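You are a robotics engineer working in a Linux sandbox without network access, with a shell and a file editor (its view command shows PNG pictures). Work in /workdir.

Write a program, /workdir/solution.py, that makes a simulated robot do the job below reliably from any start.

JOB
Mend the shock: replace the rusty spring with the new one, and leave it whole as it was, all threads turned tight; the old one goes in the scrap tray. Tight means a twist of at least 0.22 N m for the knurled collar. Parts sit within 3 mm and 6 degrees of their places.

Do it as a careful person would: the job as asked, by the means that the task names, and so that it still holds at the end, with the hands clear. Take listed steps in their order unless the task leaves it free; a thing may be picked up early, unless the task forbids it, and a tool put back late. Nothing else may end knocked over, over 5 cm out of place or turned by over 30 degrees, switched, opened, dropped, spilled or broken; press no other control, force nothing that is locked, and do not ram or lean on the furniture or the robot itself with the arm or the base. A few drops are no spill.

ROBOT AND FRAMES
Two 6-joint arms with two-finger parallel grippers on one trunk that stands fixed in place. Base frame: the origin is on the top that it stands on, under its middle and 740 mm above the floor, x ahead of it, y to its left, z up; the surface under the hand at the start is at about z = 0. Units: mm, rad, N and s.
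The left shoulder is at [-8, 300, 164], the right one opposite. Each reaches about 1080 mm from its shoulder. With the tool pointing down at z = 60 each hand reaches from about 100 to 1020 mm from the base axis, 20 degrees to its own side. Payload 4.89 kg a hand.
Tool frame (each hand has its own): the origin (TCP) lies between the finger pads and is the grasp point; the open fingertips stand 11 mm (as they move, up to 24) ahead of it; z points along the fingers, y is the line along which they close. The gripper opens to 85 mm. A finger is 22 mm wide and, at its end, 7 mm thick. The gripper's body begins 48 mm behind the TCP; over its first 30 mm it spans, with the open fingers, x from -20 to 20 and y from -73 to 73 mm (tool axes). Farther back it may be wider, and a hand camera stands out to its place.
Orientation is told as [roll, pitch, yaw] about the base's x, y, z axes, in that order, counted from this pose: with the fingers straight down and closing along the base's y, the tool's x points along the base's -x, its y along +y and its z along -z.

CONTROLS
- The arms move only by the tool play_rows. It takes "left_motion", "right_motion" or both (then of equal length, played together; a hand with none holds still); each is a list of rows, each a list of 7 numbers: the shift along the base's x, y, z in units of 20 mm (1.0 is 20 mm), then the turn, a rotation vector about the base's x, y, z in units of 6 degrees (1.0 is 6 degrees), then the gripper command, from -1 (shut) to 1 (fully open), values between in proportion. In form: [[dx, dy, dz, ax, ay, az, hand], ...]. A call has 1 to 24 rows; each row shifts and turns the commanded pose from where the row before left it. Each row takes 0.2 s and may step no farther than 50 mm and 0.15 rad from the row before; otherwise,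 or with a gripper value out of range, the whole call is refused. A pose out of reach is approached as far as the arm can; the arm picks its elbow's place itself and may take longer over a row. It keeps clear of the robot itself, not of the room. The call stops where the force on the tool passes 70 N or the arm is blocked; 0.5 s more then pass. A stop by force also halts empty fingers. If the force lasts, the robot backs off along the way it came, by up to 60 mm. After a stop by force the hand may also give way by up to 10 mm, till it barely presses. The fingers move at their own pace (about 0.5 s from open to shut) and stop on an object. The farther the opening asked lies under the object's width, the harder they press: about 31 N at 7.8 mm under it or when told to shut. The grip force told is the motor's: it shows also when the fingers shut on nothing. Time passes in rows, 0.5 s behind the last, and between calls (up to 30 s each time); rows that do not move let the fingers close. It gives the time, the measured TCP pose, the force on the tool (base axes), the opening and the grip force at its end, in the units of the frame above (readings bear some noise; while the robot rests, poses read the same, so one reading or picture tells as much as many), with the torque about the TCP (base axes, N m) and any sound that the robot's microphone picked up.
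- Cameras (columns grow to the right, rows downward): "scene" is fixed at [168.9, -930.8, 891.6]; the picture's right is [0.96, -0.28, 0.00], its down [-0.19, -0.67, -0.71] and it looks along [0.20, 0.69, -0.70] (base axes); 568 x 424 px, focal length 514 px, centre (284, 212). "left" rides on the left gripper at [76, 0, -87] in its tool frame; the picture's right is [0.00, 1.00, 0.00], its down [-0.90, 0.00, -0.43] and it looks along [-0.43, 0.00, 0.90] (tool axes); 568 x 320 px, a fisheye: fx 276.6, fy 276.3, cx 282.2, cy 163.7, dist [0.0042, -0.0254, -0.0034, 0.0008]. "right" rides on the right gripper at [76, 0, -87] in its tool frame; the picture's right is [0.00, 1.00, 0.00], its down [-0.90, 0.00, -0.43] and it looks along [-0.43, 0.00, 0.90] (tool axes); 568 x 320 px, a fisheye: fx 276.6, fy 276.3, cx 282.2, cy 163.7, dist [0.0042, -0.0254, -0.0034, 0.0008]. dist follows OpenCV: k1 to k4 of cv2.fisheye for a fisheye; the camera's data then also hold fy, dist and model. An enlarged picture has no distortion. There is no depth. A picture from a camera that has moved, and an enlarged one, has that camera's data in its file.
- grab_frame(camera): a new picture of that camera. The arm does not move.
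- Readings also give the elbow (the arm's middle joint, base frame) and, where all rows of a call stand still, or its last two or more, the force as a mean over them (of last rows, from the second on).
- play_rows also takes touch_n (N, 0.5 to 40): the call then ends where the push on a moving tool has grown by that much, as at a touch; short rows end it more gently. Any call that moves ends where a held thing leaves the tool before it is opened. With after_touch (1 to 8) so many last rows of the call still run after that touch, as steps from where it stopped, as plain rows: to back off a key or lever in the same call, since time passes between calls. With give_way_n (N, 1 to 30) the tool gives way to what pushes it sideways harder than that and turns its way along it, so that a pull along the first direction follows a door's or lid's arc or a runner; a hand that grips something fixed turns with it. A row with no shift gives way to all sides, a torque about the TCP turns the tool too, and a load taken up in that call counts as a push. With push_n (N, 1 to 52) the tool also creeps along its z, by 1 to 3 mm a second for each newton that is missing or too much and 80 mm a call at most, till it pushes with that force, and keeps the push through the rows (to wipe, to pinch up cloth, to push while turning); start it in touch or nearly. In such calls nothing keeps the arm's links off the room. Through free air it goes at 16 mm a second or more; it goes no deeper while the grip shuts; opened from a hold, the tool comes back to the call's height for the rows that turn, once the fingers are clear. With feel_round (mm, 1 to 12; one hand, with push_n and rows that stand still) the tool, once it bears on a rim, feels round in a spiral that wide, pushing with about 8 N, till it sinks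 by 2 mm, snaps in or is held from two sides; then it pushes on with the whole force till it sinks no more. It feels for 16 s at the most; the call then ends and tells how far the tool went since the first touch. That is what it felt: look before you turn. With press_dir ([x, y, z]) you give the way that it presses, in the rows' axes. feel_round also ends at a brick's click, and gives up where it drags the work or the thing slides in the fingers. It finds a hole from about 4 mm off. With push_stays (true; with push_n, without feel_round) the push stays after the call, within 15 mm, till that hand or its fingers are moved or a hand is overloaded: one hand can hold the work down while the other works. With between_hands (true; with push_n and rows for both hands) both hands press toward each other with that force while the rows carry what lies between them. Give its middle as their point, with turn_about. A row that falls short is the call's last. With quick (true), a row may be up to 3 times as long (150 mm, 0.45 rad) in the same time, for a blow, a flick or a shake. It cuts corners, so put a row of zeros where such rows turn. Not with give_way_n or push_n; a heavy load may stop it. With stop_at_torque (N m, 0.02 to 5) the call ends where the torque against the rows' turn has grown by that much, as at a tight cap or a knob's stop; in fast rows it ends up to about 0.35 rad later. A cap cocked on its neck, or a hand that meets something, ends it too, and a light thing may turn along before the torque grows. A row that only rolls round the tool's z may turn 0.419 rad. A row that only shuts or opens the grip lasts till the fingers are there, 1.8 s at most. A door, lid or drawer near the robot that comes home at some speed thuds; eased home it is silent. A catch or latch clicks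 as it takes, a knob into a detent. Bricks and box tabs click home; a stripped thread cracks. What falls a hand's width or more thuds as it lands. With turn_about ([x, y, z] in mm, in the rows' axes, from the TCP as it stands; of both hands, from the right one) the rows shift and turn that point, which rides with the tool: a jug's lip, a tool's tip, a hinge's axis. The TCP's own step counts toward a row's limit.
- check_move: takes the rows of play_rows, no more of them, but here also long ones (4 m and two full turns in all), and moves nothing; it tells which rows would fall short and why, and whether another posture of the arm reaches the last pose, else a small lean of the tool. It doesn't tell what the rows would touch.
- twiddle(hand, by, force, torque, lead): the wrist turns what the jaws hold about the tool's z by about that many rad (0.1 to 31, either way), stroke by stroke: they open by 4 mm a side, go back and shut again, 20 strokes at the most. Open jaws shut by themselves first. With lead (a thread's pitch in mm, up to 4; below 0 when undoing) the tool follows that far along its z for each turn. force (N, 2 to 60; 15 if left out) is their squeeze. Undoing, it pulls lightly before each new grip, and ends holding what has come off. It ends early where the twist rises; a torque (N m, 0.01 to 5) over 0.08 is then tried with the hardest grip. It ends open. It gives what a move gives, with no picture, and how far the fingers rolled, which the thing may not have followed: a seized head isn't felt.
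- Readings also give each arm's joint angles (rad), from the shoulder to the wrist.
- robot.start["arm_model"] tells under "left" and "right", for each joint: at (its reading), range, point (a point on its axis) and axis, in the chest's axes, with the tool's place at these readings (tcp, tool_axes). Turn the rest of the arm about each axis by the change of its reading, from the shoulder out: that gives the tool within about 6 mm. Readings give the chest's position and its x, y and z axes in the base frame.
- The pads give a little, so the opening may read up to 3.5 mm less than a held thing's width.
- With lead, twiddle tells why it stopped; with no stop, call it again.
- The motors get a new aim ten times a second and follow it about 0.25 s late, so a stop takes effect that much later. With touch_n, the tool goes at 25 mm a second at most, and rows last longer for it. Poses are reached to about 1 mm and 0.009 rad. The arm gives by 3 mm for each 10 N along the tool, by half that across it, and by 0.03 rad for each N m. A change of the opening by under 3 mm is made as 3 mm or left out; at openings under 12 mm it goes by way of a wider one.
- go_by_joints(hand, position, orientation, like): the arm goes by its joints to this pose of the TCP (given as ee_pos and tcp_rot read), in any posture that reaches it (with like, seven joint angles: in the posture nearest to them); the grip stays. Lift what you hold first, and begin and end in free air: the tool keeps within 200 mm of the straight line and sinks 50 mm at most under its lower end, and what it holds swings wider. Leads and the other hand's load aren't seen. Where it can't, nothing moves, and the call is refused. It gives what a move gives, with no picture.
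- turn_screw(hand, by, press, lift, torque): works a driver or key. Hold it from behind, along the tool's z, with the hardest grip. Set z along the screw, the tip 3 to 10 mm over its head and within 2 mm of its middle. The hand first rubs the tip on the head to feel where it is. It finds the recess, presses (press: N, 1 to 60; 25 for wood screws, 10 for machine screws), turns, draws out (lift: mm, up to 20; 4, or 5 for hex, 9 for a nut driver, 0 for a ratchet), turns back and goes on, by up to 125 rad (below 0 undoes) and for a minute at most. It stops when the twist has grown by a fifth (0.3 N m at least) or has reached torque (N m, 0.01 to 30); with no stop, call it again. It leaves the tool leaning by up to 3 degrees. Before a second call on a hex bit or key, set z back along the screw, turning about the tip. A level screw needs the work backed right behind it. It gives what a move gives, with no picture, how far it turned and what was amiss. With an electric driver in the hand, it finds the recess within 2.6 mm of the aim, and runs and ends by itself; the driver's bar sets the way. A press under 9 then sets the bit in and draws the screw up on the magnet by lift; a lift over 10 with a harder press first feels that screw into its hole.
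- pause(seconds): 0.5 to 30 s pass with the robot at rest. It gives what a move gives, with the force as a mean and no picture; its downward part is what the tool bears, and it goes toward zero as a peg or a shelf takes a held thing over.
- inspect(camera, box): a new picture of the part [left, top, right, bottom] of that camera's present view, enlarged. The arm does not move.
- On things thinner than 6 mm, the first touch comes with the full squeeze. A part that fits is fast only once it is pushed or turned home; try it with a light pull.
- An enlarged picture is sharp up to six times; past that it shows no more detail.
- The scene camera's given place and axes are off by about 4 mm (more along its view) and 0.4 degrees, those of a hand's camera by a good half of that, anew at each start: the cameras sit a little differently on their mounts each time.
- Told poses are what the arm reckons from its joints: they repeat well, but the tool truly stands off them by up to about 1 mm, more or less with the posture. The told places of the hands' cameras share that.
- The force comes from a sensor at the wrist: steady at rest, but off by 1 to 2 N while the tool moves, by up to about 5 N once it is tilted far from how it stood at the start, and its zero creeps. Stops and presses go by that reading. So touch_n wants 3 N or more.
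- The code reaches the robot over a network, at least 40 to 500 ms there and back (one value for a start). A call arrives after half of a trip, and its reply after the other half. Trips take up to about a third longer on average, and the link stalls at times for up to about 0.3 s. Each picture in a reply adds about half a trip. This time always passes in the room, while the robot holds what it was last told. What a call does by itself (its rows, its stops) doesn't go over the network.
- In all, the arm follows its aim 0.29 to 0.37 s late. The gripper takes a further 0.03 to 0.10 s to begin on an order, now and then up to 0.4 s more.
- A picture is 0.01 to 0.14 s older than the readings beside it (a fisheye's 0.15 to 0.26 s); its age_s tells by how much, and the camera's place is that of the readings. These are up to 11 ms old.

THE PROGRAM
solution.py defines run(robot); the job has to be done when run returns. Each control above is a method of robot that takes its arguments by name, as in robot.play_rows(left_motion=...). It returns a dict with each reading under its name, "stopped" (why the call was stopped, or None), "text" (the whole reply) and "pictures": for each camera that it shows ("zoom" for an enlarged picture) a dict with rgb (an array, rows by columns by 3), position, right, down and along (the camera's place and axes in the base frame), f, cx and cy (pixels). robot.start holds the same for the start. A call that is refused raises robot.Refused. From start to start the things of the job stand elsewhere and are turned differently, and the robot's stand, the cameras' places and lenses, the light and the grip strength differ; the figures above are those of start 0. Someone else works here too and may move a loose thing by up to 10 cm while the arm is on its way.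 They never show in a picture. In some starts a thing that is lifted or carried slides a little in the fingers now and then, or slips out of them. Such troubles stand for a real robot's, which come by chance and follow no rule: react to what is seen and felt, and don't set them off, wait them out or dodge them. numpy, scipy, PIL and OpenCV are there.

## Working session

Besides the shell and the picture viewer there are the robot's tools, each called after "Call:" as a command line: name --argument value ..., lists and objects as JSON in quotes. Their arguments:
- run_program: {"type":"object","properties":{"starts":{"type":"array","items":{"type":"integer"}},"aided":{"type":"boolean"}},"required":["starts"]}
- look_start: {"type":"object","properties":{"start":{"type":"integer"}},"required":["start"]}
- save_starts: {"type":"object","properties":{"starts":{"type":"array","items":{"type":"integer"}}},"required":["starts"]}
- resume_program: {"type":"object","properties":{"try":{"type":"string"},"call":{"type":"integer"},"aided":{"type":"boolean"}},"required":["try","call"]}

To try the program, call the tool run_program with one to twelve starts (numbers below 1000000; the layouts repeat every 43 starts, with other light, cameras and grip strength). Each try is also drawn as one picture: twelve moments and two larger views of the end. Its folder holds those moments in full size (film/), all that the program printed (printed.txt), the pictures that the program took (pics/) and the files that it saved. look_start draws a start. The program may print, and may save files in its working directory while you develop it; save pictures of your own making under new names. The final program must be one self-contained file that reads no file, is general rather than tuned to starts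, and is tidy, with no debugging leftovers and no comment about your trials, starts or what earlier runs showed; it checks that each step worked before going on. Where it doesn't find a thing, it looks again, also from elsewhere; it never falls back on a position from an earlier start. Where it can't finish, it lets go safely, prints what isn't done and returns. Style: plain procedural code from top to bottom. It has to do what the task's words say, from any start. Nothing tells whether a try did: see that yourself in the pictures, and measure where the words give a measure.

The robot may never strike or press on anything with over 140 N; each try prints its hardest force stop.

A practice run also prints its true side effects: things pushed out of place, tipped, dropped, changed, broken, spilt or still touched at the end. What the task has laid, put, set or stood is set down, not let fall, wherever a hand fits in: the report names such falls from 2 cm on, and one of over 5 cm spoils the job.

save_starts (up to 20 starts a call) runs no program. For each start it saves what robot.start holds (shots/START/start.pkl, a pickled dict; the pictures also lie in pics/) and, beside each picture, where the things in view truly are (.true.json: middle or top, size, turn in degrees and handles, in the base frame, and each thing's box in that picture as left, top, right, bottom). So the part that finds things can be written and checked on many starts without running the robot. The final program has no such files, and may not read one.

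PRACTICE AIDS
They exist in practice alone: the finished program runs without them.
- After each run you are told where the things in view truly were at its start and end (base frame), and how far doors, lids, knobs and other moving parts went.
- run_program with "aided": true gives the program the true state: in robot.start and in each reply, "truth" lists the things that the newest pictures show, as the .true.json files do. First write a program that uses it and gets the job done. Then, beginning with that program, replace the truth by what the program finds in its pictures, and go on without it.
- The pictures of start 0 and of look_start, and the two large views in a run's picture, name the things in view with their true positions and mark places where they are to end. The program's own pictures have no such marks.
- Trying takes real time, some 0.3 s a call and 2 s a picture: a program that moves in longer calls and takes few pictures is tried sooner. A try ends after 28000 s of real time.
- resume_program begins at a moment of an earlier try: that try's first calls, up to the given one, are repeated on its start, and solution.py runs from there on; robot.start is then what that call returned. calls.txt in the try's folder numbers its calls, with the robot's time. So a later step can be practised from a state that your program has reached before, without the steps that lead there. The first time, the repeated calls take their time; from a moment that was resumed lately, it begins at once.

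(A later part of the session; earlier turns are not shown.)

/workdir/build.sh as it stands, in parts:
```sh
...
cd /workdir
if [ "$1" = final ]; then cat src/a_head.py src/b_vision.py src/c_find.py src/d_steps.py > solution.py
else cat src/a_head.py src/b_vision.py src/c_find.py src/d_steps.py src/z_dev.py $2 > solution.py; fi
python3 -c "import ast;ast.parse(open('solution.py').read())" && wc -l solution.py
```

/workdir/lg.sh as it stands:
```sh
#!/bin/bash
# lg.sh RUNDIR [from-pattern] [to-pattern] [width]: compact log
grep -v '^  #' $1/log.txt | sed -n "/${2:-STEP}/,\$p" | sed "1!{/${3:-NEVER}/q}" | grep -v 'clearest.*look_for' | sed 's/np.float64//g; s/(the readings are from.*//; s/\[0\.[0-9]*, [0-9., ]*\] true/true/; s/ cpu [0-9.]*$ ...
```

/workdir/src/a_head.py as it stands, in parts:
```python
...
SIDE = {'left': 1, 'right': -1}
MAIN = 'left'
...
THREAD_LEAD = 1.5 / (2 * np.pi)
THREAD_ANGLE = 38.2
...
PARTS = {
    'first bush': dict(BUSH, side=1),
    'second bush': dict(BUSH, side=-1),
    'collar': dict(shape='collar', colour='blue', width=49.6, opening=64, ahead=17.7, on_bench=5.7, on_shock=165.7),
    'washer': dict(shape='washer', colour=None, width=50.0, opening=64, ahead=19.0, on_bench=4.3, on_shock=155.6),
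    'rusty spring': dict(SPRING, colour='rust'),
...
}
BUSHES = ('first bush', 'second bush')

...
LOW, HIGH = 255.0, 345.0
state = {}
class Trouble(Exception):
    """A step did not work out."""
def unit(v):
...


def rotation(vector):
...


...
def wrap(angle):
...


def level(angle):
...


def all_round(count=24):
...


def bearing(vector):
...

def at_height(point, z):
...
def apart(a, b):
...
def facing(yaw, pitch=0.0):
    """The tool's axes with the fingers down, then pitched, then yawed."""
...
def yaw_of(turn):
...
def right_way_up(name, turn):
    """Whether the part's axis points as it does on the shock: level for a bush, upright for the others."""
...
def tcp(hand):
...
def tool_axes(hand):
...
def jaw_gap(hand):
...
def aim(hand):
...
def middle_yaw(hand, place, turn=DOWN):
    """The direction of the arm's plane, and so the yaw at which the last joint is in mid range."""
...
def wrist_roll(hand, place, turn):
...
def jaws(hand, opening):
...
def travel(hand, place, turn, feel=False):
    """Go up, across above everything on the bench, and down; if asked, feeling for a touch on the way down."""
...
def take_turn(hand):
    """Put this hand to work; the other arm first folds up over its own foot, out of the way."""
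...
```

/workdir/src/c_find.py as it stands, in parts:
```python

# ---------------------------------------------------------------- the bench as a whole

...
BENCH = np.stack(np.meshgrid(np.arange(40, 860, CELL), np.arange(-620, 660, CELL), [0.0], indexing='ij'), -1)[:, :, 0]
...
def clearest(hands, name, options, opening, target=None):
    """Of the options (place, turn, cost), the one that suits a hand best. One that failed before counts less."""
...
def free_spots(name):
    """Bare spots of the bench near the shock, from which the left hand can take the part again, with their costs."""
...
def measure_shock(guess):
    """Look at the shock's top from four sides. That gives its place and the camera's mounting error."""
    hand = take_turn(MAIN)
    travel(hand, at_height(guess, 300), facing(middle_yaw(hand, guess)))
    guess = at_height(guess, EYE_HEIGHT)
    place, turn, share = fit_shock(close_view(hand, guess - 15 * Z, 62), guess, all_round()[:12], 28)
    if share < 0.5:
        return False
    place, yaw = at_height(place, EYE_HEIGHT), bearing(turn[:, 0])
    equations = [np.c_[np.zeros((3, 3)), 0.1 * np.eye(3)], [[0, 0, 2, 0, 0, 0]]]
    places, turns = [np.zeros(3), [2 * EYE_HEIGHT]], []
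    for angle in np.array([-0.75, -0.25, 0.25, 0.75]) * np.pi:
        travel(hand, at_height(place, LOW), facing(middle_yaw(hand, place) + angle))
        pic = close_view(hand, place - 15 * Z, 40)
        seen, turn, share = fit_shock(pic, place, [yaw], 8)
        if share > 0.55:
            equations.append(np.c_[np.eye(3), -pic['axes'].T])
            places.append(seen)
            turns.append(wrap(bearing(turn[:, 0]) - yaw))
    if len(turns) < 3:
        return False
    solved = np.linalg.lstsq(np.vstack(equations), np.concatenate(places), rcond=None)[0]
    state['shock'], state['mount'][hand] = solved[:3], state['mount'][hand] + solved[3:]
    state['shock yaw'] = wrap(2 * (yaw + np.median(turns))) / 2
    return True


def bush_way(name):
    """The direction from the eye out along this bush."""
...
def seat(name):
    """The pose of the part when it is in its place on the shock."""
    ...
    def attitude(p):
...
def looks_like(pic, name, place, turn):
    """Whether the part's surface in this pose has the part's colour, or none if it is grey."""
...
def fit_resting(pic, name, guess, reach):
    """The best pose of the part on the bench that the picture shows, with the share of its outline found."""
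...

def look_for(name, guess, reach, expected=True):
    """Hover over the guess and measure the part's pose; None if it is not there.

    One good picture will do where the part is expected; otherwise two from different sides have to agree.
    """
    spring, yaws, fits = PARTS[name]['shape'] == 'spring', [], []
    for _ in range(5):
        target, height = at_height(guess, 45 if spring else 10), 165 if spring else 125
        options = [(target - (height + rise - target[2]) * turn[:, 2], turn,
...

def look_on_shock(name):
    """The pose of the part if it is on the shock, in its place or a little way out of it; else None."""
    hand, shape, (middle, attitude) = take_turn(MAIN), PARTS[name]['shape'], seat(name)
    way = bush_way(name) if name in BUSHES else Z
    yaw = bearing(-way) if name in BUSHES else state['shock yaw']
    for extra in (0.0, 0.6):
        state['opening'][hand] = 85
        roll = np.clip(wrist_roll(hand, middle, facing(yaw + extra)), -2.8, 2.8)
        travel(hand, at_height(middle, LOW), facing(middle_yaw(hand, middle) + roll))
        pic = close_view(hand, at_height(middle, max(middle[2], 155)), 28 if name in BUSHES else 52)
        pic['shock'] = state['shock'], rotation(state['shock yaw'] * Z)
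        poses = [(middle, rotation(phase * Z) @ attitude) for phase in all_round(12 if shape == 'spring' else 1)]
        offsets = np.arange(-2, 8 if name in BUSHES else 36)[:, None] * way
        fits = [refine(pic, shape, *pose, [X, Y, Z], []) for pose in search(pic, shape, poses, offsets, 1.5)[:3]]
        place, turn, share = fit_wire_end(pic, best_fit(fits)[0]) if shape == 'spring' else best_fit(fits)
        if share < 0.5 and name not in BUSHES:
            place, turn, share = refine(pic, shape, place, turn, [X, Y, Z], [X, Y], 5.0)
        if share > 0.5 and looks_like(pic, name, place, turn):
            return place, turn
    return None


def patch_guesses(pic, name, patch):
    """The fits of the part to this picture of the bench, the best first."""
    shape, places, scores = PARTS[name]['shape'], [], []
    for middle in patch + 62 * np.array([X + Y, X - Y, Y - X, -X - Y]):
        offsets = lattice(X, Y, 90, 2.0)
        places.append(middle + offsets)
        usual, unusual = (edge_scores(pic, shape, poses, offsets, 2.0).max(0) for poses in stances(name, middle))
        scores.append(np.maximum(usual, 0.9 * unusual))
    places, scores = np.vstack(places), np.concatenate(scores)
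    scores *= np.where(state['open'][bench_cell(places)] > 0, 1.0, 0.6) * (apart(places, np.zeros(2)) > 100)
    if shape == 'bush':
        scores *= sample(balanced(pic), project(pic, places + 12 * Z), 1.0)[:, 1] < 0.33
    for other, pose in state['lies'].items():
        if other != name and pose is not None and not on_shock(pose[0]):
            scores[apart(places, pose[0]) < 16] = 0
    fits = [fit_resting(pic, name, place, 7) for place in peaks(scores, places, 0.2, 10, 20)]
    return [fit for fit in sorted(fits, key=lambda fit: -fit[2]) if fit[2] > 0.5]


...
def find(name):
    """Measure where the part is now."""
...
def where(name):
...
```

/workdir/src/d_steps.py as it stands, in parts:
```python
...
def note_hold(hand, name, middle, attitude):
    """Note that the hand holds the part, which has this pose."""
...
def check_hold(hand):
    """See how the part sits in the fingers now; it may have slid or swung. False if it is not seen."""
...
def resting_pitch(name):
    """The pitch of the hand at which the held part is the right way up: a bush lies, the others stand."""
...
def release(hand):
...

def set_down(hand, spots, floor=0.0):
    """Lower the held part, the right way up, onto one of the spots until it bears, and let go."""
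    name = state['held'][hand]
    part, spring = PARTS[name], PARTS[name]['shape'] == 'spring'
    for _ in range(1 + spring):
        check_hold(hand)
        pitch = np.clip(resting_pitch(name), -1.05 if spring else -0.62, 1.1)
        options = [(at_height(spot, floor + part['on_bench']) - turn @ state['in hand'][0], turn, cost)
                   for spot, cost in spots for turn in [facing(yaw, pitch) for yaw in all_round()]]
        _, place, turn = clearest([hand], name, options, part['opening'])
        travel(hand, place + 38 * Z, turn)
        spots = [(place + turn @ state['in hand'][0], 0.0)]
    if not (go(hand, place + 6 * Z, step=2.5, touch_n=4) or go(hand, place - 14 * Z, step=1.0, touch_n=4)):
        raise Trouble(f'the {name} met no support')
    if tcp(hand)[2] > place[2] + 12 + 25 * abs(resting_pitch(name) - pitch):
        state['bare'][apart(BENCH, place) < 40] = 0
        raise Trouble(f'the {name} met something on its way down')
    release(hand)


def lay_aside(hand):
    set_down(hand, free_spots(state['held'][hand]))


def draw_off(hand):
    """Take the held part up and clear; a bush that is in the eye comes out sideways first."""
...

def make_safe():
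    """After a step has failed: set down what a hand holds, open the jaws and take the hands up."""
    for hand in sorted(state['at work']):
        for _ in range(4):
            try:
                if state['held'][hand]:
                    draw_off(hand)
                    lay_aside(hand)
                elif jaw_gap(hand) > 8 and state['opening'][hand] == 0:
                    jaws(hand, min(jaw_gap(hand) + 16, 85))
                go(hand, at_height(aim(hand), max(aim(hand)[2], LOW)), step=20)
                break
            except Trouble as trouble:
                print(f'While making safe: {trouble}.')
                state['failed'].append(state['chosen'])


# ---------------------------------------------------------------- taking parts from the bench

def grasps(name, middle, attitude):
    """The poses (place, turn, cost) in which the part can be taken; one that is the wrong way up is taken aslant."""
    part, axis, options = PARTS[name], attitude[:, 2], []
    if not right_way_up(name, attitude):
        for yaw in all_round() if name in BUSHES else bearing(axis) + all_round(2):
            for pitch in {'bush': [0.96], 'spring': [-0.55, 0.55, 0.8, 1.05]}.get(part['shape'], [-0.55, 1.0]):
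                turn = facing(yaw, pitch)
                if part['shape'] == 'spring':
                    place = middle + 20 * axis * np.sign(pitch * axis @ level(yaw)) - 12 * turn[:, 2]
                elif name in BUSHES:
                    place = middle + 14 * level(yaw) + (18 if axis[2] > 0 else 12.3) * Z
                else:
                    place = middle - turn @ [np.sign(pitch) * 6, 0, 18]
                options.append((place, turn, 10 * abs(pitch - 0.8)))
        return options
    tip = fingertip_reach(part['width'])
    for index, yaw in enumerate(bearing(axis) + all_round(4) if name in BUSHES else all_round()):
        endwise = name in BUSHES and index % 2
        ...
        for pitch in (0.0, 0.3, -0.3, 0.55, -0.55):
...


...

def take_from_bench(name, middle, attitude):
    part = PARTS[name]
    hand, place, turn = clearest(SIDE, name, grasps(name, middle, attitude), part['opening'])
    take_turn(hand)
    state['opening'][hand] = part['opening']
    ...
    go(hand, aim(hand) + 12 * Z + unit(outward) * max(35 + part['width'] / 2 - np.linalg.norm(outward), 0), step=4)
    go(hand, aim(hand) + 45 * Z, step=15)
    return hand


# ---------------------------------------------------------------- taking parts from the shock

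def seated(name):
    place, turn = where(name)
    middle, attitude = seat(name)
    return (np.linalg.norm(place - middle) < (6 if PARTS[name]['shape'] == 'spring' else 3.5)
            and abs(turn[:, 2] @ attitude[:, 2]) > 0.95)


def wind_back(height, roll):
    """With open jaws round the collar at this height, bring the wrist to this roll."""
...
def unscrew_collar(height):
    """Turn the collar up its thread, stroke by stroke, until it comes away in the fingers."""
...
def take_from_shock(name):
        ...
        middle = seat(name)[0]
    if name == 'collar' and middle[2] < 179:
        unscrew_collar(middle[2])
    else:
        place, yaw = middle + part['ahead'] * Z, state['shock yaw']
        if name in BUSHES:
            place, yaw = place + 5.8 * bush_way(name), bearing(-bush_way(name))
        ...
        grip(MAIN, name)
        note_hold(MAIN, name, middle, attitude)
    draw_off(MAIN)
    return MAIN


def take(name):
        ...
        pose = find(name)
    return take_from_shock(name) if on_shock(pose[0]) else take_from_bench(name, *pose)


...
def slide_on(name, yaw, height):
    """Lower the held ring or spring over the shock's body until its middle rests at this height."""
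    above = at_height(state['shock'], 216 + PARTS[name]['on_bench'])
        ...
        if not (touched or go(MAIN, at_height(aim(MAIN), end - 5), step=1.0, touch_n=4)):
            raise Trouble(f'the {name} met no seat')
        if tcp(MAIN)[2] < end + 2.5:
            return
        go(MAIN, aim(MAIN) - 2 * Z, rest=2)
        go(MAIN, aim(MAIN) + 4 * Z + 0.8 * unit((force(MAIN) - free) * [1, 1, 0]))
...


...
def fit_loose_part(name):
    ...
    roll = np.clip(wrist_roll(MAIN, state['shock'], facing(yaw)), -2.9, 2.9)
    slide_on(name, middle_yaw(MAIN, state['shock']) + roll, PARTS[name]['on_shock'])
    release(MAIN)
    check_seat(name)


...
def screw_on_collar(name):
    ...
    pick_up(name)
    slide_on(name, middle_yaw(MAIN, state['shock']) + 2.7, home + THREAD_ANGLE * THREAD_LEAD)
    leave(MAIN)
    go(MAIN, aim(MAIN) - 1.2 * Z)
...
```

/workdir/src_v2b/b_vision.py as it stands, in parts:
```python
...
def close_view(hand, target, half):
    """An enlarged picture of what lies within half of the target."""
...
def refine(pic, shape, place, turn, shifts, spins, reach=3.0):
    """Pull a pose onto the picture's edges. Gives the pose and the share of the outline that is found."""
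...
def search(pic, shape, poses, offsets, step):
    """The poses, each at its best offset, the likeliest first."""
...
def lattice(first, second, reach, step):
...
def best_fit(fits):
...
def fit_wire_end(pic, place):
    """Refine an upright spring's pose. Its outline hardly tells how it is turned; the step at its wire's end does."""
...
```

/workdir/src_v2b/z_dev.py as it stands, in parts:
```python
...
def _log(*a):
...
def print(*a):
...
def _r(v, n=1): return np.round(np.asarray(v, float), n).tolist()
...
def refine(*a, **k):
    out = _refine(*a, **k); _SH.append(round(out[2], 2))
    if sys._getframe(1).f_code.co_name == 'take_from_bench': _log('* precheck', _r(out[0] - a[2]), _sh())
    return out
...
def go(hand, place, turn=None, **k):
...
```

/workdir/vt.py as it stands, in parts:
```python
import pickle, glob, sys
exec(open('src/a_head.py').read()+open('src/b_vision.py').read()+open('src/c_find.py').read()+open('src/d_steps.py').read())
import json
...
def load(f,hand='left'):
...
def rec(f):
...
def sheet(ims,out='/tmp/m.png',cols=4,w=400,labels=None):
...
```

```bash
cd /workdir && ./lg.sh runs/025_start7 'washer was not found' 'STEP put the rusty' 170 | grep -v 'patch_guesses' | tail -12;  awk '/precheck \[-0.9, 0.9/{f=1} f{print; n++} n>32{exit}' runs/025_start7/log.txt | cut -c1-200; ./lg.sh runs/025_start7 'STEP fit the washer' 'STEP screw' 170 | grep -v 'patch_guesses' | tail -22
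```

```text
* fit washer [630.1,-439,27.7] ax [0.92,0.333,0.206] ph -28 0.46 true [([350,-47,171],-73,29)]
* fit washer [639.9,-435,21.5] ax [0.917,0.343,0.205] ph 15 0.73 true [([350,-47,171],-73,29)]
* fit washer [753.2,-518.1,25] ax [0.284,0.959,0] ph 73 0.04 true [([350,-47,171],-73,29)]
* fit washer [771.8,-520.9,25] ax [0.515,0.857,0] ph 59 0.03 true [([350,-47,171],-73,29)]
* fit washer [688.7,-480.9,29.6] ax [0.16,-0.982,0.105] ph 9 0.76 true [([350,-47,171],-73,29)]
* fit washer [676.6,-481.5,29.5] ax [-0.46,0.885,0.076] ph 117 0.91 true [([350,-47,171],-73,29)]
* fit washer [670.7,-484.4,27.3] ax [-0.44,0.896,0.062] ph 115 0.86 true [([350,-47,171],-73,29)]
* fit washer [675.6,-478.4,29.8] ax [-0.395,0.918,0.035] ph 114 0.75 true [([350,-47,171],-73,29)]
* fit washer [678.7,-479.1,25] ax [-0.155,0.988,0] ph 98 0.33 true [([350,-47,171],-73,29)]
STEP see how the rusty spring is turned call 606 t 2283.8
* look_on_shock rusty spring [349.6,-50.2,108.1] ax [0,0,1] ph 105 true [([350,-50,104],-90,0)]
STEP put the rusty spring in the scrap tray call 616 t 2306.9
* precheck [-0.9, 0.9, 0.0] [0.53]
  #699 2463.1 l [432.1, 228.1, 176.2] [0.002, 0.0, -0.266] F [0.1, 0.8, -0.4] Tz 0.03 w 68.4 0.1 
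  #700 2464.3 l [431.9, 228.3, 170.2] [0.002, 0.002, -0.266] F [1.2, 0.8, -0.1] Tz 0.03 w 68.4 0.1 
  #701 2465.5 l [432.1, 228.0, 145.5] [0.002, 0.002, -0.266] F [0.7, 0.8, 0.2] Tz 0.03 w 68.4 0.0 
  #702 2468.9 l [432.5, 227.8, 121.2] [0.002, 0.0, -0.266] F [1.0, 0.9, 0.2] Tz 0.04 w 68.4 0.1 
  #703 2470.1 l [432.4, 227.8, 121.2] [0.002, 0.0, -0.266] F [0.8, 0.6, 0.1] Tz 0.02 w 68.4 0.0 
  #704 2472.1 l [432.5, 227.8, 121.2] [0.002, 0.0, -0.266] F [1.0, 0.6, 0.2] Tz 0.04 w 47.6 29.7 
  #705 2473.7 l [432.1, 228.0, 132.9] [0.002, 0.0, -0.266] F [1.2, 0.1, -0.3] Tz 0.0 w 47.6 29.7 
  #706 2475.3 l [431.9, 228.0, 178.7] [0.002, 0.0, -0.266] F [1.0, 0.4, -0.6] Tz 0.01 w 47.6 29.7 
  #707 2477.2 l [431.4, 228.3, 345.2] [0.002, 0.002, -0.266] F [0.9, 0.0, 0.0] Tz 0.01 w 47.6 29.7 
  #708 2478.4 l [429.9, 229.6, 345.0] [0.002, 0.0, -0.155] F [0.7, -0.3, 0.1] Tz 0.01 w 47.6 29.7 
  #709 grab_frame left
* tray_in [432.0, 230.0, 0.0] true [([430.0, 230.0, 18.0], -90.0, 0)] cpu 0.0
  #710 inspect left
* check_hold rusty spring inhand [0.4, 0.0, 58.0] ax [0.0, 0.002, -1.0] ph -111 world [429.5, 229.8, 287.0] [0.24, 0.3, 0.27, 0.33, 0.33, 0.33] true [([432.0, 229.0, 52.0], -104.0, 0)] cpu 1.0
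* clearest rusty spring left [432.4, 229.9, 109.5] yaw -15 pitch 0.00 crowd 0 from set_down cpu 0.0
  #711 2481.6 l [432.8, 229.9, 345.1] [0.0, 0.002, -0.263] F [0.4, 0.8, -0.8] Tz 0.02 w 47.6 29.9 
  #712 2484.1 l [432.4, 229.8, 147.1] [0.0, 0.0, -0.263] F [0.6, 0.8, 0.3] Tz 0.03 w 47.6 29.6 
  #713 inspect left
* check_hold rusty spring inhand [0.7, -0.0, 56.5] ax [-0.003, 0.002, -1.0] ph -111 world [431.7, 230.0, 90.6] [0.4, 0.45, 0.44, 0.44, 0.44, 0.39] true [([432.0, 229.0, 52.0], -104.0, 0)] cpu 1.0
* clearest rusty spring left [432.5, 229.9, 108.0] yaw -15 pitch -0.00 crowd 0 from set_down cpu 0.0
  #714 2486.8 l [432.4, 229.8, 147.2] [0.0, 0.002, -0.263] F [0.7, 0.7, 0.4] Tz 0.04 w 47.6 29.8 
  #715 2487.9 l [432.6, 229.8, 146.1] [0.0, 0.002, -0.263] F [0.6, 1.0, 0.3] Tz 0.04 w 47.6 29.8 
  #716 2491.2 l [433.1, 229.6, 121.0] [0.0, 0.0, -0.263] F [1.1, 1.1, 0.8] Tz 0.04 w 47.6 29.6 stopped in row 12 (left hand): TOUCH
PRINT Trying to put the rusty spring in the scrap tray: the rusty spring met something on its way down.
  #717 2492.7 l [432.3, 229.9, 133.3] [0.0, 0.002, -0.263] F [1.2, 0.2, 0.0] Tz 0.02 w 47.6 29.9 
  #718 2496.7 l [432.0, 229.3, 344.8] [0.0, 0.002, -0.263] F [1.7, 0.3, -0.4] Tz 0.0 w 47.6 29.9 
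  #719 inspect left
* check_hold rusty spring inhand [0.7, -0.0, 56.5] ax [-0.003, 0.002, -1.0] ph -111 world [431.2, 229.5, 288.3] [0.29, 0.32, 0.27, 0.33, 0.29, 0.35] true [([432.0, 229.0, 52.0], -104.0, 0)] cpu 1.0
* clearest rusty spring left [240.4, 51.6, 104.0] yaw -45 pitch -0.00 crowd 0 from set_down cpu 0.3
  #720 2501.0 l [240.0, 51.5, 345.0] [0.002, -0.002, -0.787] F [1.5, 0.7, 0.1] Tz 0.01 w 47.6 29.8 
  #721 2503.8 l [240.5, 51.0, 141.3] [0.002, -0.003, -0.787] F [0.9, 0.6, -0.3] Tz 0.04 w 47.6 29.8 
  #722 inspect left
STEP fit the washer call 845 t 2759.2
* fit washer [680.5,-479.5,30] ax [-0.452,0.889,0.072] ph 116 0.84 true [([240,52,5],-147,0)]
* fit washer [682.5,-475.4,31.6] ax [-0.392,0.919,0.035] ph 113 0.72 true [([240,52,5],-147,0)]
* fit washer [680.8,-479.6,25] ax [-0.051,0.999,0] ph 92 0.31 true [([240,52,5],-147,0)]
PRINT Trying to fit the washer: there is no room to work with the washer.
* fit washer [678.7,-480.1,30.8] ax [-0.458,0.886,0.076] ph 116 0.87 true [([240,52,5],-147,0)]
* fit washer [682.4,-475.8,31.8] ax [-0.387,0.922,0.03] ph 113 0.74 true [([240,52,5],-147,0)]
* fit washer [681.1,-480.8,25] ax [0.037,0.999,0] ph 87 0.38 true [([240,52,5],-147,0)]
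* fit washer [681.7,-472.9,21.7] ax [-0.391,0.877,0.28] ph 16 0.33 true [([240,52,5],-147,0)]
* fit washer [544.3,-65,19.4] ax [0.379,-0.521,0.765] ph 6 0.19 true [([240,52,5],-147,0)]
* fit washer [241.1,52.1,4.3] ax [0,0,1] ph 0 0.95 true [([240,52,5],-147,0)]
* fit washer [240.9,52.3,4.3] ax [0,0,1] ph 0 0.96 [0.96] true [([240,52,5],-147,0)]
* clearest washer left [240.9,52.3,23.3] yaw -15 pitch 0.00 crowd 0 from take_from_bench
* precheck [-0,-0.3,0] [0.97]
* check_hold washer inhand [-0.4,0,19.5] ax [0.015,0.004,-1] ph 164 world [351.7,-49.8,219.9] [0.87] true [([351,-50,221],-132,0)]
* look_on_shock washer [350.3,-49.1,155.7] ax [0,0,1] ph 0 [0.8] true [([350,-49,156],-133,0)]
STEP screw the collar tight call 952 t 3155.9
```

```bash
cd /workdir && cat > /tmp/c.py <<'E'
exec(open('vt.py').read())
ims=[];labs=[]
for f in sorted(glob.glob('runs/025_start7/view_*.pkl')):
    r=rec(f)
    if r['caller']=='look_on_shock' and r['locals'].get('name')=='washer':
        ims.append(r['pic']['rgb']); labs.append(f[-8:-4])
sheet(ims[:8],cols=4,w=400,labels=labs); print(labs)
E
python3 /tmp/c.py; grep -h 'PRINT.*slipped' runs/0[12]*/log.txt | sort | uniq -c
```

```text
['0150', '0161', '0164', '0264', '0267', '0437', '0440', '0952']
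      4 PRINT Trying to fit the new spring: the new spring slipped out of the fingers.
      1 PRINT Trying to fit the new spring: the rusty spring slipped out of the fingers.
      4 PRINT Trying to fit the washer: the washer slipped out of the fingers.
      5 PRINT Trying to lift off the washer: the washer slipped out of the fingers.
      6 PRINT Trying to pull out the first bush: the first bush slipped out of the fingers.
      6 PRINT Trying to pull out the second bush: the second bush slipped out of the fingers.
      3 PRINT Trying to push in the first bush: the first bush slipped out of the fingers.
      1 PRINT Trying to push in the second bush: the second bush slipped out of the fingers.
      5 PRINT Trying to put the rusty spring in the scrap tray: the rusty spring slipped out of the fingers.
      1 PRINT Trying to screw the collar tight: the collar slipped out of the fingers.
      6 PRINT Trying to take off the collar: the collar slipped out of the fingers.
```

View /tmp/m.png

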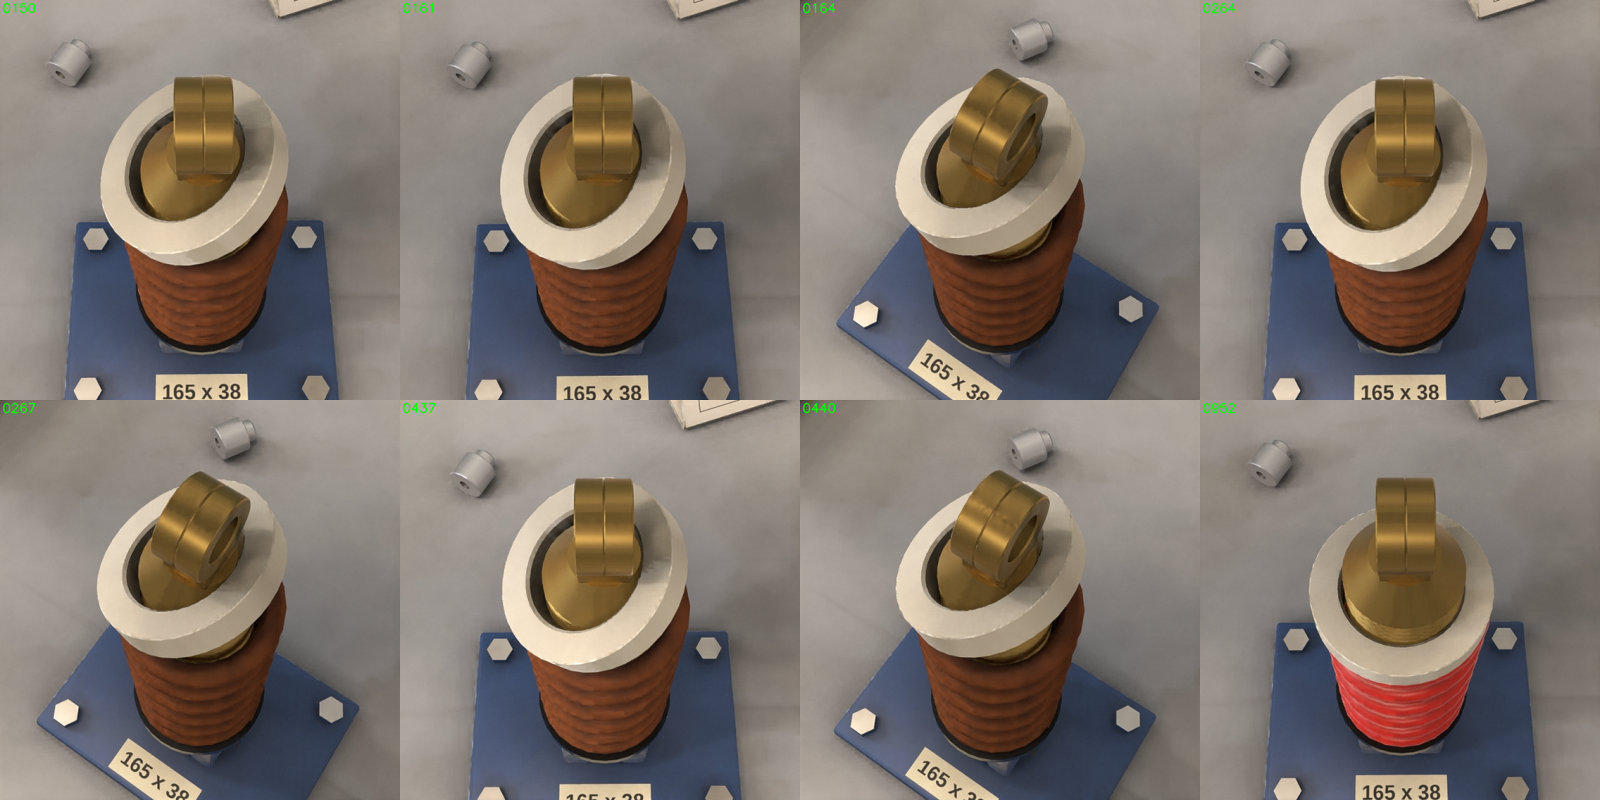

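```bash
cd /workdir && cat > /tmp/ed.py <<'E'
def sub(f,a,b):
    f='/workdir/src/'+f
    s=open(f).read(); assert s.count(a)==1,(f,a,s.count(a)); open(f,'w').write(s.replace(a,b))
def between(f,a,b,new):
    f='/workdir/src/'+f
    s=open(f).read(); i=s.index(a); j=s.index(b,i+1); open(f,'w').write(s[:i]+new+s[j:])
E
python3 - <<'E'
exec(open('/tmp/ed.py').read())
between('c_find.py','def look_on_shock(name):','def patch_guesses','''def fit_on_shock(pic, name):
    """The best pose of the part on the shock: in line with its seat or, for a ring, cocked on the shoulder."""
    shape, (middle, attitude) = PARTS[name]['shape'], seat(name)
    poses = [(middle, rotation(phase * Z) @ attitude) for phase in all_round(12 if shape == 'spring' else 1)]
    offsets = np.arange(-2, 8)[:, None] * bush_way(name) if name in BUSHES else np.arange(-2, 36)[:, None] * Z
    fits = [refine(pic, shape, *pose, [X, Y, Z], []) for pose in search(pic, shape, poses, offsets, 1.5)[:3]]
    if shape == 'spring':
        return fit_wire_end(pic, best_fit(fits)[0])
    if name in RINGS and best_fit(fits)[2] < 0.62:
        poses = [(at_height(middle, z), rotation(tilt * level(yaw))) for z in (160, 167, 174, 181, 188)
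                 for tilt, count in ((0.2, 6), (0.42, 10), (0.65, 12)) for yaw in all_round(count)]
        fits += [refine(pic, shape, *pose, [X, Y, Z], [X, Y])
                 for pose in search(pic, shape, poses, lattice(X, Y, 8, 2.0), 2.0)[:6]]
    return best_fit(fits)


def look_on_shock(name):
    """The pose of the part if it is on the shock, in its place or a little way out of it; else None."""
    hand, middle = take_turn(MAIN), seat(name)[0]
    yaw = bearing(-bush_way(name)) if name in BUSHES else state['shock yaw']
    for extra in (0.0, 0.6):
        state['opening'][hand] = 85
        roll = np.clip(wrist_roll(hand, middle, facing(yaw + extra)), -2.8, 2.8)
        travel(hand, at_height(middle, LOW), facing(middle_yaw(hand, middle) + roll))
        pic = close_view(hand, at_height(middle, max(middle[2], 155)), 28 if name in BUSHES else 52)
        pic['shock'] = state['shock'], rotation(state['shock yaw'] * Z)
        place, turn, share = fit_on_shock(pic, name)
        if share > 0.5 and looks_like(pic, name, place, turn):
            return place, turn
    return None


''')
sub('a_head.py',"BUSHES = ('first bush', 'second bush')","BUSHES, RINGS = ('first bush', 'second bush'), ('collar', 'washer')")
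E
cat > /tmp/c.py <<'E'
exec(open('vt.py').read())
import time
for f in sorted(glob.glob('runs/02[345]_start*/view_*.pkl')):
    r=pickle.load(open(f,'rb'))
    if r['caller']=='look_on_shock' and r['locals'].get('name') in RINGS:
        r=rec(f); name=r['locals']['name']; state.update(r['state']); pic=r['pic']
        pic['shock'] = state['shock'], rotation(state['shock yaw'] * Z)
        t0=time.time(); p,t,s=fit_on_shock(pic,name)
        tr=[(x['centre'],x['tilt']) for x in r['truth'] or [] if name in x['name']]
        print(f[5:-4],name,p.round(),round(np.degrees(np.arccos(t[2,2]))),round(s,2),looks_like(pic,name,p,t),tr,round(time.time()-t0,1))
E
python3 /tmp/c.py
```

```text
023_start1/view_0229 washer [ 349. -149.  157.] 0 0.8 True [([350.0, -150.0, 156.0], 0)] 0.0
023_start1/view_0300 collar [ 349. -149.  167.] 0 0.95 True [([350.0, -150.0, 166.0], 0)] 0.0
023_start21/view_0232 washer [ 351. -150.  156.] 0 0.82 True [([350.0, -150.0, 156.0], 0)] 0.0
023_start21/view_0303 collar [ 351. -150.  166.] 0 0.89 True [([350.0, -150.0, 166.0], 0)] 0.0
023_start26/view_0231 washer [350. 148. 155.] 0 0.78 True [([350.0, 149.0, 156.0], 0)] 0.0
023_start26/view_0303 collar [350. 149. 166.] 0 0.91 True [([350.0, 150.0, 166.0], 0)] 0.0
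023_start35/view_0236 washer [250.  51. 156.] 0 0.82 True [([250.0, 50.0, 156.0], 0)] 0.0
023_start35/view_0306 collar [250.  51. 166.] 0 0.9 True [([250.0, 50.0, 166.0], 0)] 0.0
023_start37/view_0232 washer [ 349. -149.  156.] 0 0.78 True [([350.0, -150.0, 156.0], 0)] 0.0
023_start37/view_0302 collar [ 349. -149.  166.] 0 0.95 True [([350.0, -150.0, 166.0], 0)] 0.0
023_start39/view_0231 washer [249.  49. 156.] 0 0.79 True [([250.0, 50.0, 156.0], 0)] 0.0
023_start39/view_0301 collar [250.  49. 166.] 0 0.94 True [([250.0, 50.0, 166.0], 0)] 0.0
023_start4/view_0226 washer [350. -51. 157.] 0 0.83 True [([350.0, -50.0, 156.0], 0)] 0.0
023_start4/view_0299 collar [350. -50. 166.] 0 0.9 True [([350.0, -50.0, 166.0], 0)] 0.0
023_start6/view_0229 washer [349. 150. 155.] 0 0.75 True [([350.0, 150.0, 156.0], 0)] 0.0
023_start6/view_0340 collar [349. 150. 166.] 0 0.87 True [([350.0, 150.0, 166.0], 0)] 0.0
023_start8/view_0334 washer [ 350. -148.  156.] 0 0.85 True [([350.0, -150.0, 156.0], 0)] 0.0
023_start8/view_0404 collar [ 350. -148.  166.] 0 0.96 True [([350.0, -150.0, 166.0], 0)] 0.0
024_start10/view_0171 collar [351. -50. 176.] 0 0.91 True [([350.0, -50.0, 175.0], 0)] 0.0
024_start10/view_0483 washer [351. -50. 156.] 0 0.81 True [([350.0, -50.0, 156.0], 180)] 0.0
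024_start10/view_0553 collar [351. -50. 166.] 0 0.89 True [([350.0, -50.0, 166.0], 0)] 0.0
024_start2/view_0273 washer [349.  49. 156.] 0 0.75 True [([350.0, 50.0, 156.0], 0)] 0.0
024_start2/view_0346 collar [350.  49. 166.] 0 0.95 True [([350.0, 50.0, 166.0], 0)] 0.0
024_start3/view_0151 collar [251. -49. 151.] 0 0.93 False [([287.0, 2.0, 13.0], 16)] 0.0
024_start3/view_0154 collar [250. -48. 151.] 0 0.95 False [([287.0, 2.0, 13.0], 16)] 0.0
024_start3/view_0291 washer [248. -49. 156.] 0 0.82 True [([250.0, -50.0, 156.0], 0)] 0.0
024_start3/view_0366 collar [249. -49. 166.] 0 0.92 True [([250.0, -50.0, 166.0], 0)] 0.0
024_start5/view_0142 washer [351. -50. 141.] 0 0.75 False [([562.0, 22.0, 5.0], 0)] 0.0
024_start5/view_0145 washer [351. -50. 141.] 0 0.67 False [([562.0, 22.0, 5.0], 0)] 0.0
024_start5/view_0282 washer [349. -51. 156.] 0 0.75 True [([350.0, -50.0, 156.0], 0)] 0.0
024_start5/view_0304 collar [351. -51. 151.] 0 0.92 False [([123.0, 115.0, 24.0], 90)] 0.0
024_start5/view_0307 collar [350. -50. 154.] 0 0.75 False [([123.0, 115.0, 24.0], 90)] 0.0
024_start5/view_0440 collar [350. -51. 166.] 0 0.89 True [([350.0, -50.0, 166.0], 0)] 0.0
024_start7/view_0189 washer [352. -50. 141.] 0 0.72 False [([296.0, 88.0, 5.0], 180)] 0.0
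024_start7/view_0192 washer [352. -49. 141.] 0 0.71 False [([296.0, 88.0, 5.0], 180)] 0.0
024_start7/view_0294 washer [350. -50. 156.] 0 0.76 True [([350.0, -50.0, 156.0], 180)] 0.0
024_start7/view_0365 collar [351. -50. 166.] 0 0.93 True [([350.0, -50.0, 166.0], 0)] 0.0
024_start9/view_0316 washer [349.  50. 156.] 0 0.73 True [([350.0, 50.0, 156.0], 0)] 0.0
024_start9/view_0385 collar [349.  50. 166.] 0 0.96 True [([350.0, 50.0, 166.0], 0)] 0.0
025_start10/view_0145 collar [351. -50. 175.] 0 0.9 True [([350.0, -50.0, 175.0], 0)] 0.0
025_start10/view_0302 washer [351. -50. 156.] 0 0.81 True [([350.0, -50.0, 156.0], 0)] 0.0
025_start10/view_0372 collar [351. -50. 166.] 0 0.89 True [([350.0, -50.0, 166.0], 0)] 0.0
025_start14/view_0147 collar [249.  49. 176.] 0 0.87 True [([250.0, 50.0, 175.0], 0)] 0.0
025_start14/view_0312 washer [249.  49. 157.] 0 0.79 True [([250.0, 50.0, 156.0], 0)] 0.0
025_start14/view_0385 collar [249.  49. 166.] 0 0.86 True [([250.0, 50.0, 166.0], 0)] 0.0
025_start2/view_0258 washer [349.  49. 156.] 0 0.78 True [([350.0, 50.0, 156.0], 0)] 0.0
025_start2/view_0330 collar [350.  49. 166.] 0 0.95 True [([350.0, 50.0, 166.0], 0)] 0.0
025_start3/view_0133 collar [250. -49. 151.] 0 0.93 False [([336.0, -33.0, 6.0], 180)] 0.0
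025_start3/view_0136 collar [250. -48. 151.] 0 0.92 False [([336.0, -33.0, 6.0], 180)] 0.0
025_start3/view_0285 washer [248. -49. 156.] 0 0.83 True [([250.0, -50.0, 156.0], 0)] 0.0
025_start7/view_0150 washer [351. -47. 171.] 28 0.92 True [([351.0, -47.0, 171.0], 28)] 0.3
025_start7/view_0161 washer [351. -47. 170.] 29 0.92 True [([350.0, -47.0, 171.0], 29)] 0.3
025_start7/view_0164 washer [351. -46. 171.] 29 0.88 True [([350.0, -47.0, 171.0], 29)] 0.3
025_start7/view_0264 washer [351. -46. 170.] 29 0.92 True [([350.0, -47.0, 171.0], 29)] 0.3
025_start7/view_0267 washer [351. -46. 171.] 29 0.89 True [([350.0, -47.0, 171.0], 29)] 0.3
025_start7/view_0437 washer [350. -47. 170.] 29 0.94 True [([350.0, -47.0, 171.0], 29)] 0.3
025_start7/view_0440 washer [350. -47. 170.] 29 0.86 True [([350.0, -47.0, 171.0], 29)] 0.3
025_start7/view_0952 washer [350. -49. 156.] 0 0.8 True [([350.0, -49.0, 156.0], 0)] 0.0
025_start7/view_1021 collar [350. -50. 166.] 0 0.93 True [([350.0, -50.0, 166.0], 0)] 0.0
```

```bash
cd /workdir && python3 - <<'E'
exec(open('/tmp/ed.py').read())
between('c_find.py','def look_for(name, guess','def fit_on_shock','''def edgewise(name, pose, eye):
    """Whether the part is a ring that shows this eye only its edge, which any straight strip resembles."""
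    return name in RINGS and abs(unit(pose[0] - eye) @ pose[1][:, 2]) < 0.45


def look_for(name, guess, reach, expected=True):
    """Hover over the guess and measure the part's pose; None if it is not there.

    One good picture will do where the part is expected; otherwise two from different sides have to agree.
    """
    spring, yaws, fits, fit = PARTS[name]['shape'] == 'spring', [], [], (at_height(guess, 0), np.eye(3))
    for look in range(5):
        target, height = at_height(guess, 45 if spring else 10), 165 if spring else 125
        options = [(place, turn, rise / 8 + 40 * abs(pitch) + 40 * sum(abs(wrap(yaw - y)) < 1.0 for y in yaws)
                    + 90 * edgewise(name, fit, place + turn @ state['lens'][MAIN]['eye']))
                   for yaw in all_round(12) for pitch in (0, 0.5, -0.5) for turn in [facing(yaw, pitch)]
                   for rise in (0, 115) for place in [target - (height + rise - target[2]) * turn[:, 2]]]
        hand, place, turn = clearest(SIDE, name, options, 85 + reach, target)
        take_turn(hand)
        state['opening'][hand] = 85
        travel(hand, place, turn)
        pic = close_view(hand, target, reach + (50 if spring else 28))
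        fit = fit_resting(pic, name, guess, reach)
        if fit[2] < 0.42 or (look and edgewise(name, fit, pic['eye'])):
            break
        if apart(fit[0], guess) < 12 and not edgewise(name, fit, pic['eye']):
            if expected and fit[2] > (0.68 if spring else 0.76) and (spring or right_way_up(name, fit[1])):
                return fit[:2]
            for other, yaw in zip(fits, yaws):
                if (np.linalg.norm(other[0] - fit[0]) < 4.5 and abs(other[1][:, 2] @ fit[1][:, 2]) > 0.98
                        and abs(wrap(yaw - yaw_of(turn))) > 0.9 and other[2] + fit[2] > (1.0 if spring else 1.2)):
                    return best_fit([other, fit])[:2]
            fits.append(fit)
            yaws.append(yaw_of(turn))
        guess, reach = fit[0], 10
    if fits and best_fit(fits)[2] > (0.5 if spring else 0.7 if expected else 0.85):
        return best_fit(fits)[:2]
    return None


''')
between('d_steps.py','def set_down(','def lay_aside','''def lower_until_touch(hand, expected):
    """Lower the hand until what it holds, or else a fingertip, bears on something; slowly near the expected height."""
    if not go(hand, at_height(aim(hand), expected + 6), step=2.5, touch_n=4):
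        go(hand, at_height(aim(hand), min(expected - 14, 15)), step=1.0, touch_n=4)


def set_down(hand, spots, floor=0.0, tipped=False):
    """Set the held part on one of the spots: the right way up, or tipped if asked or if the hand cannot right it."""
    name = state['held'][hand]
    part, spring = PARTS[name], PARTS[name]['shape'] == 'spring'
    for _ in range(1 + spring):
        check_hold(hand)
        wanted, height = resting_pitch(name), floor + part['on_bench']
        if tipped or abs(wanted) > 1.3:
            wanted, height = wanted - np.sign(wanted) * np.pi / 2, floor + part['width'] / 2
        pitch = np.clip(wanted, -1.05 if spring else -0.62, 1.1)
        options = [(at_height(spot, height) - turn @ state['in hand'][0], turn, cost)
                   for spot, cost in spots for turn in [facing(yaw, pitch) for yaw in all_round()]]
        _, place, turn = clearest([hand], name, options, part['opening'])
        travel(hand, place + 38 * Z, turn)
        spots = [(place + turn @ state['in hand'][0], 0.0)]
    lower_until_touch(hand, place[2])
    if tcp(hand)[2] > place[2] + 12 + 25 * abs(wanted - pitch):
        state['bare'][apart(BENCH, place) < 40] = 0
        raise Trouble(f'the {name} met something on its way down')
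    release(hand)


''')
between('d_steps.py','def make_safe','# ------','''def make_safe():
    """After a step has failed: set down what a hand holds, open the jaws and take the hands up."""
    for hand in sorted(state['at work']):
        for tries_left in range(4, -1, -1):
            try:
                if state['held'][hand] and tries_left:
                    draw_off(hand)
                    lay_aside(hand)
                elif state['held'][hand]:
                    lower_until_touch(hand, min(aim(hand)[2] - 6, 110))
                    release(hand)
                elif jaw_gap(hand) > 8 and state['opening'][hand] == 0:
                    jaws(hand, min(jaw_gap(hand) + 16, 85))
                go(hand, at_height(aim(hand), max(aim(hand)[2], LOW)), step=20)
                break
            except Trouble as trouble:
                print(f'While making safe: {trouble}.')
                state['failed'].append(state['chosen'])


''')
sub('d_steps.py','''    """The poses (place, turn, cost) in which the part can be taken; one that is the wrong way up is taken aslant."""
''','''    """The poses (place, turn, cost) in which the part can be taken.

    One that is the wrong way up is taken aslant, to be righted, or else straight, to be moved to where there is room.
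    """
''')
sub('d_steps.py',"""{'bush': [0.96], 'spring': [-0.55, 0.55, 0.8, 1.05]}.get(part['shape'], [-0.55, 1.0]):""",
"""{'bush': [0.96], 'spring': [-0.55, 0, 0.55, 0.8, 1.05]}.get(part['shape'], [-0.55, 0, 1.0]):""")
sub('d_steps.py',"options.append((place, turn, 10 * abs(pitch - 0.8)))","options.append((place, turn, 10 * abs(pitch - 0.8) + 35 * (pitch == 0)))")
sub('d_steps.py','''def take_from_bench(name, middle, attitude):
    part = PARTS[name]
    hand, place, turn = clearest(SIDE, name, grasps(name, middle, attitude), part['opening'])
''','''def take_from_bench(name, suits=lambda turn: True):
    part, (middle, attitude) = PARTS[name], where(name)
    options = [option for option in grasps(name, middle, attitude) if suits(option[1])]
    hand, place, turn = clearest(SIDE, name, options, part['opening'])
''')
sub('d_steps.py','''    go(hand, aim(hand) + 45 * Z, step=15)
    return hand

''','''    go(hand, aim(hand) + 45 * Z, step=15)
    return hand


def turn_over(name):
    """Turn a ring over on the bench: tip it onto its edge, then take it from what was its underside."""
    find(name)
    hand = take_from_bench(name, lambda turn: turn[2, 0] < -0.5)
    set_down(hand, free_spots(name), tipped=True)
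    top = level(yaw_of(tool_axes(hand)))
    find(name)
    lay_aside(take_from_bench(name, lambda turn: turn[:, 2] @ top > 0.3))

''')
sub('d_steps.py',"else take_from_bench(name, *pose)","else take_from_bench(name)")
sub('d_steps.py','''    if name == 'collar' and middle[2] < 179:
        unscrew_collar(middle[2])
    else:
        place, yaw = middle + part['ahead'] * Z, state['shock yaw']
''','''    cocked = name in RINGS and attitude[2, 2] < 0.99
    if name == 'collar' and middle[2] < 179 and not cocked:
        unscrew_collar(middle[2])
    else:
        place, yaw = middle + part['ahead'] * Z, bearing(attitude[:, 2]) if cocked else state['shock yaw']
''')
sub('d_steps.py','''        note_hold(MAIN, name, middle, attitude)
    draw_off(MAIN)
''','''        note_hold(MAIN, name, middle, attitude)
        if cocked:
            go(MAIN, at_height(state['shock'], place[2] + 8), step=2)
    draw_off(MAIN)
''')
sub('d_steps.py','''    """Lower the held ring or spring over the shock's body until its middle rests at this height."""''',
'''    """Lower the held ring or spring over the shock's body till its middle rests at this height. False if it doesn't."""''')
sub('d_steps.py','''            raise Trouble(f'the {name} met no seat')
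        if tcp(MAIN)[2] < end + 2.5:
            return
''','''            return False
        if tcp(MAIN)[2] < end + 2.5:
            return True
''')
sub('d_steps.py','''    slide_on(name, middle_yaw(MAIN, state['shock']) + roll, PARTS[name]['on_shock'])
''','''    if not slide_on(name, middle_yaw(MAIN, state['shock']) + roll, PARTS[name]['on_shock']):
        raise Trouble(f'the {name} met no seat')
''')
sub('d_steps.py','''    slide_on(name, middle_yaw(MAIN, state['shock']) + 2.7, home + THREAD_ANGLE * THREAD_LEAD)
''','''    if not slide_on(name, middle_yaw(MAIN, state['shock']) + 2.7, home + THREAD_ANGLE * THREAD_LEAD):
        make_safe()
        turn_over(name)
        raise Trouble('the collar met no thread, so it has been turned over')
''')
sub('z_dev.py',"_r(out[0] - a[2])","_r(out[0] - a[2])")
E
sed -i 's/till its middle rests at this height. False if it doesn.t\./till its middle rests at this height; True if so./' src/d_steps.py
cat > src/x_drop.py <<'E'


# dev only: open the fingers in mid carry now and then, to exercise the recovery code
import random
_play = play
_RNG = [None]; _LEFT = {}; _DROPS = [0]; _SEEN = set()
def play(hand, poses, rest=0, **options):
    name = state['held'][hand]
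    if _RNG[0] is None: _RNG[0] = random.Random(int(abs(state['robot'].start['left_ee_pos'][0]) * 10) + SEED)
    key = (name, _TITLE[0])
    if name and key not in _SEEN:
        _SEEN.add(key)
        if _DROPS[0] < MAX_DROPS and _RNG[0].random() < DROP_P.get(name, 0):
            _LEFT[key] = _RNG[0].uniform(20, 620 if 'spring' in name else 380)
    if name and key in _LEFT and not options and state['opening'][hand] == 0 and not any(f.name in ('screw_stroke', 'comes_away') for f in traceback.extract_stack()):
        last = aim(hand)
        for i, (p, t) in enumerate(poses):
            _LEFT[key] -= np.linalg.norm(p - last); last = p
            if _LEFT[key] < 0:
                del _LEFT[key]; _DROPS[0] += 1
                if i: _play(hand, poses[:i])
                _log('!!! FORCED DROP', name, _r(tcp(hand)))
                state['opening'][hand] = PARTS[name]['width'] + 10
                _play(hand, poses[i:i + 3], rest=1)
                state['opening'][hand] = 0
                _play(hand, [state['aim'][hand]])
                poses = poses[i + 3:] or poses[-1:]
                break
    return _play(hand, poses, rest, **options)
_TITLE = ['']; _attempt2 = attempt
def attempt(title, step, name):
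    _TITLE[0] = title
    return _attempt2(title, step, name)
SEED = 1; MAX_DROPS = 2
DROP_P = {'rusty spring': 1, 'new spring': 1}
E
./build.sh final && python3 lint.py && ./build.sh dev src/x_drop.py
```

```text
1633 solution.py
unused ['run']
long []
1755 solution.py
```

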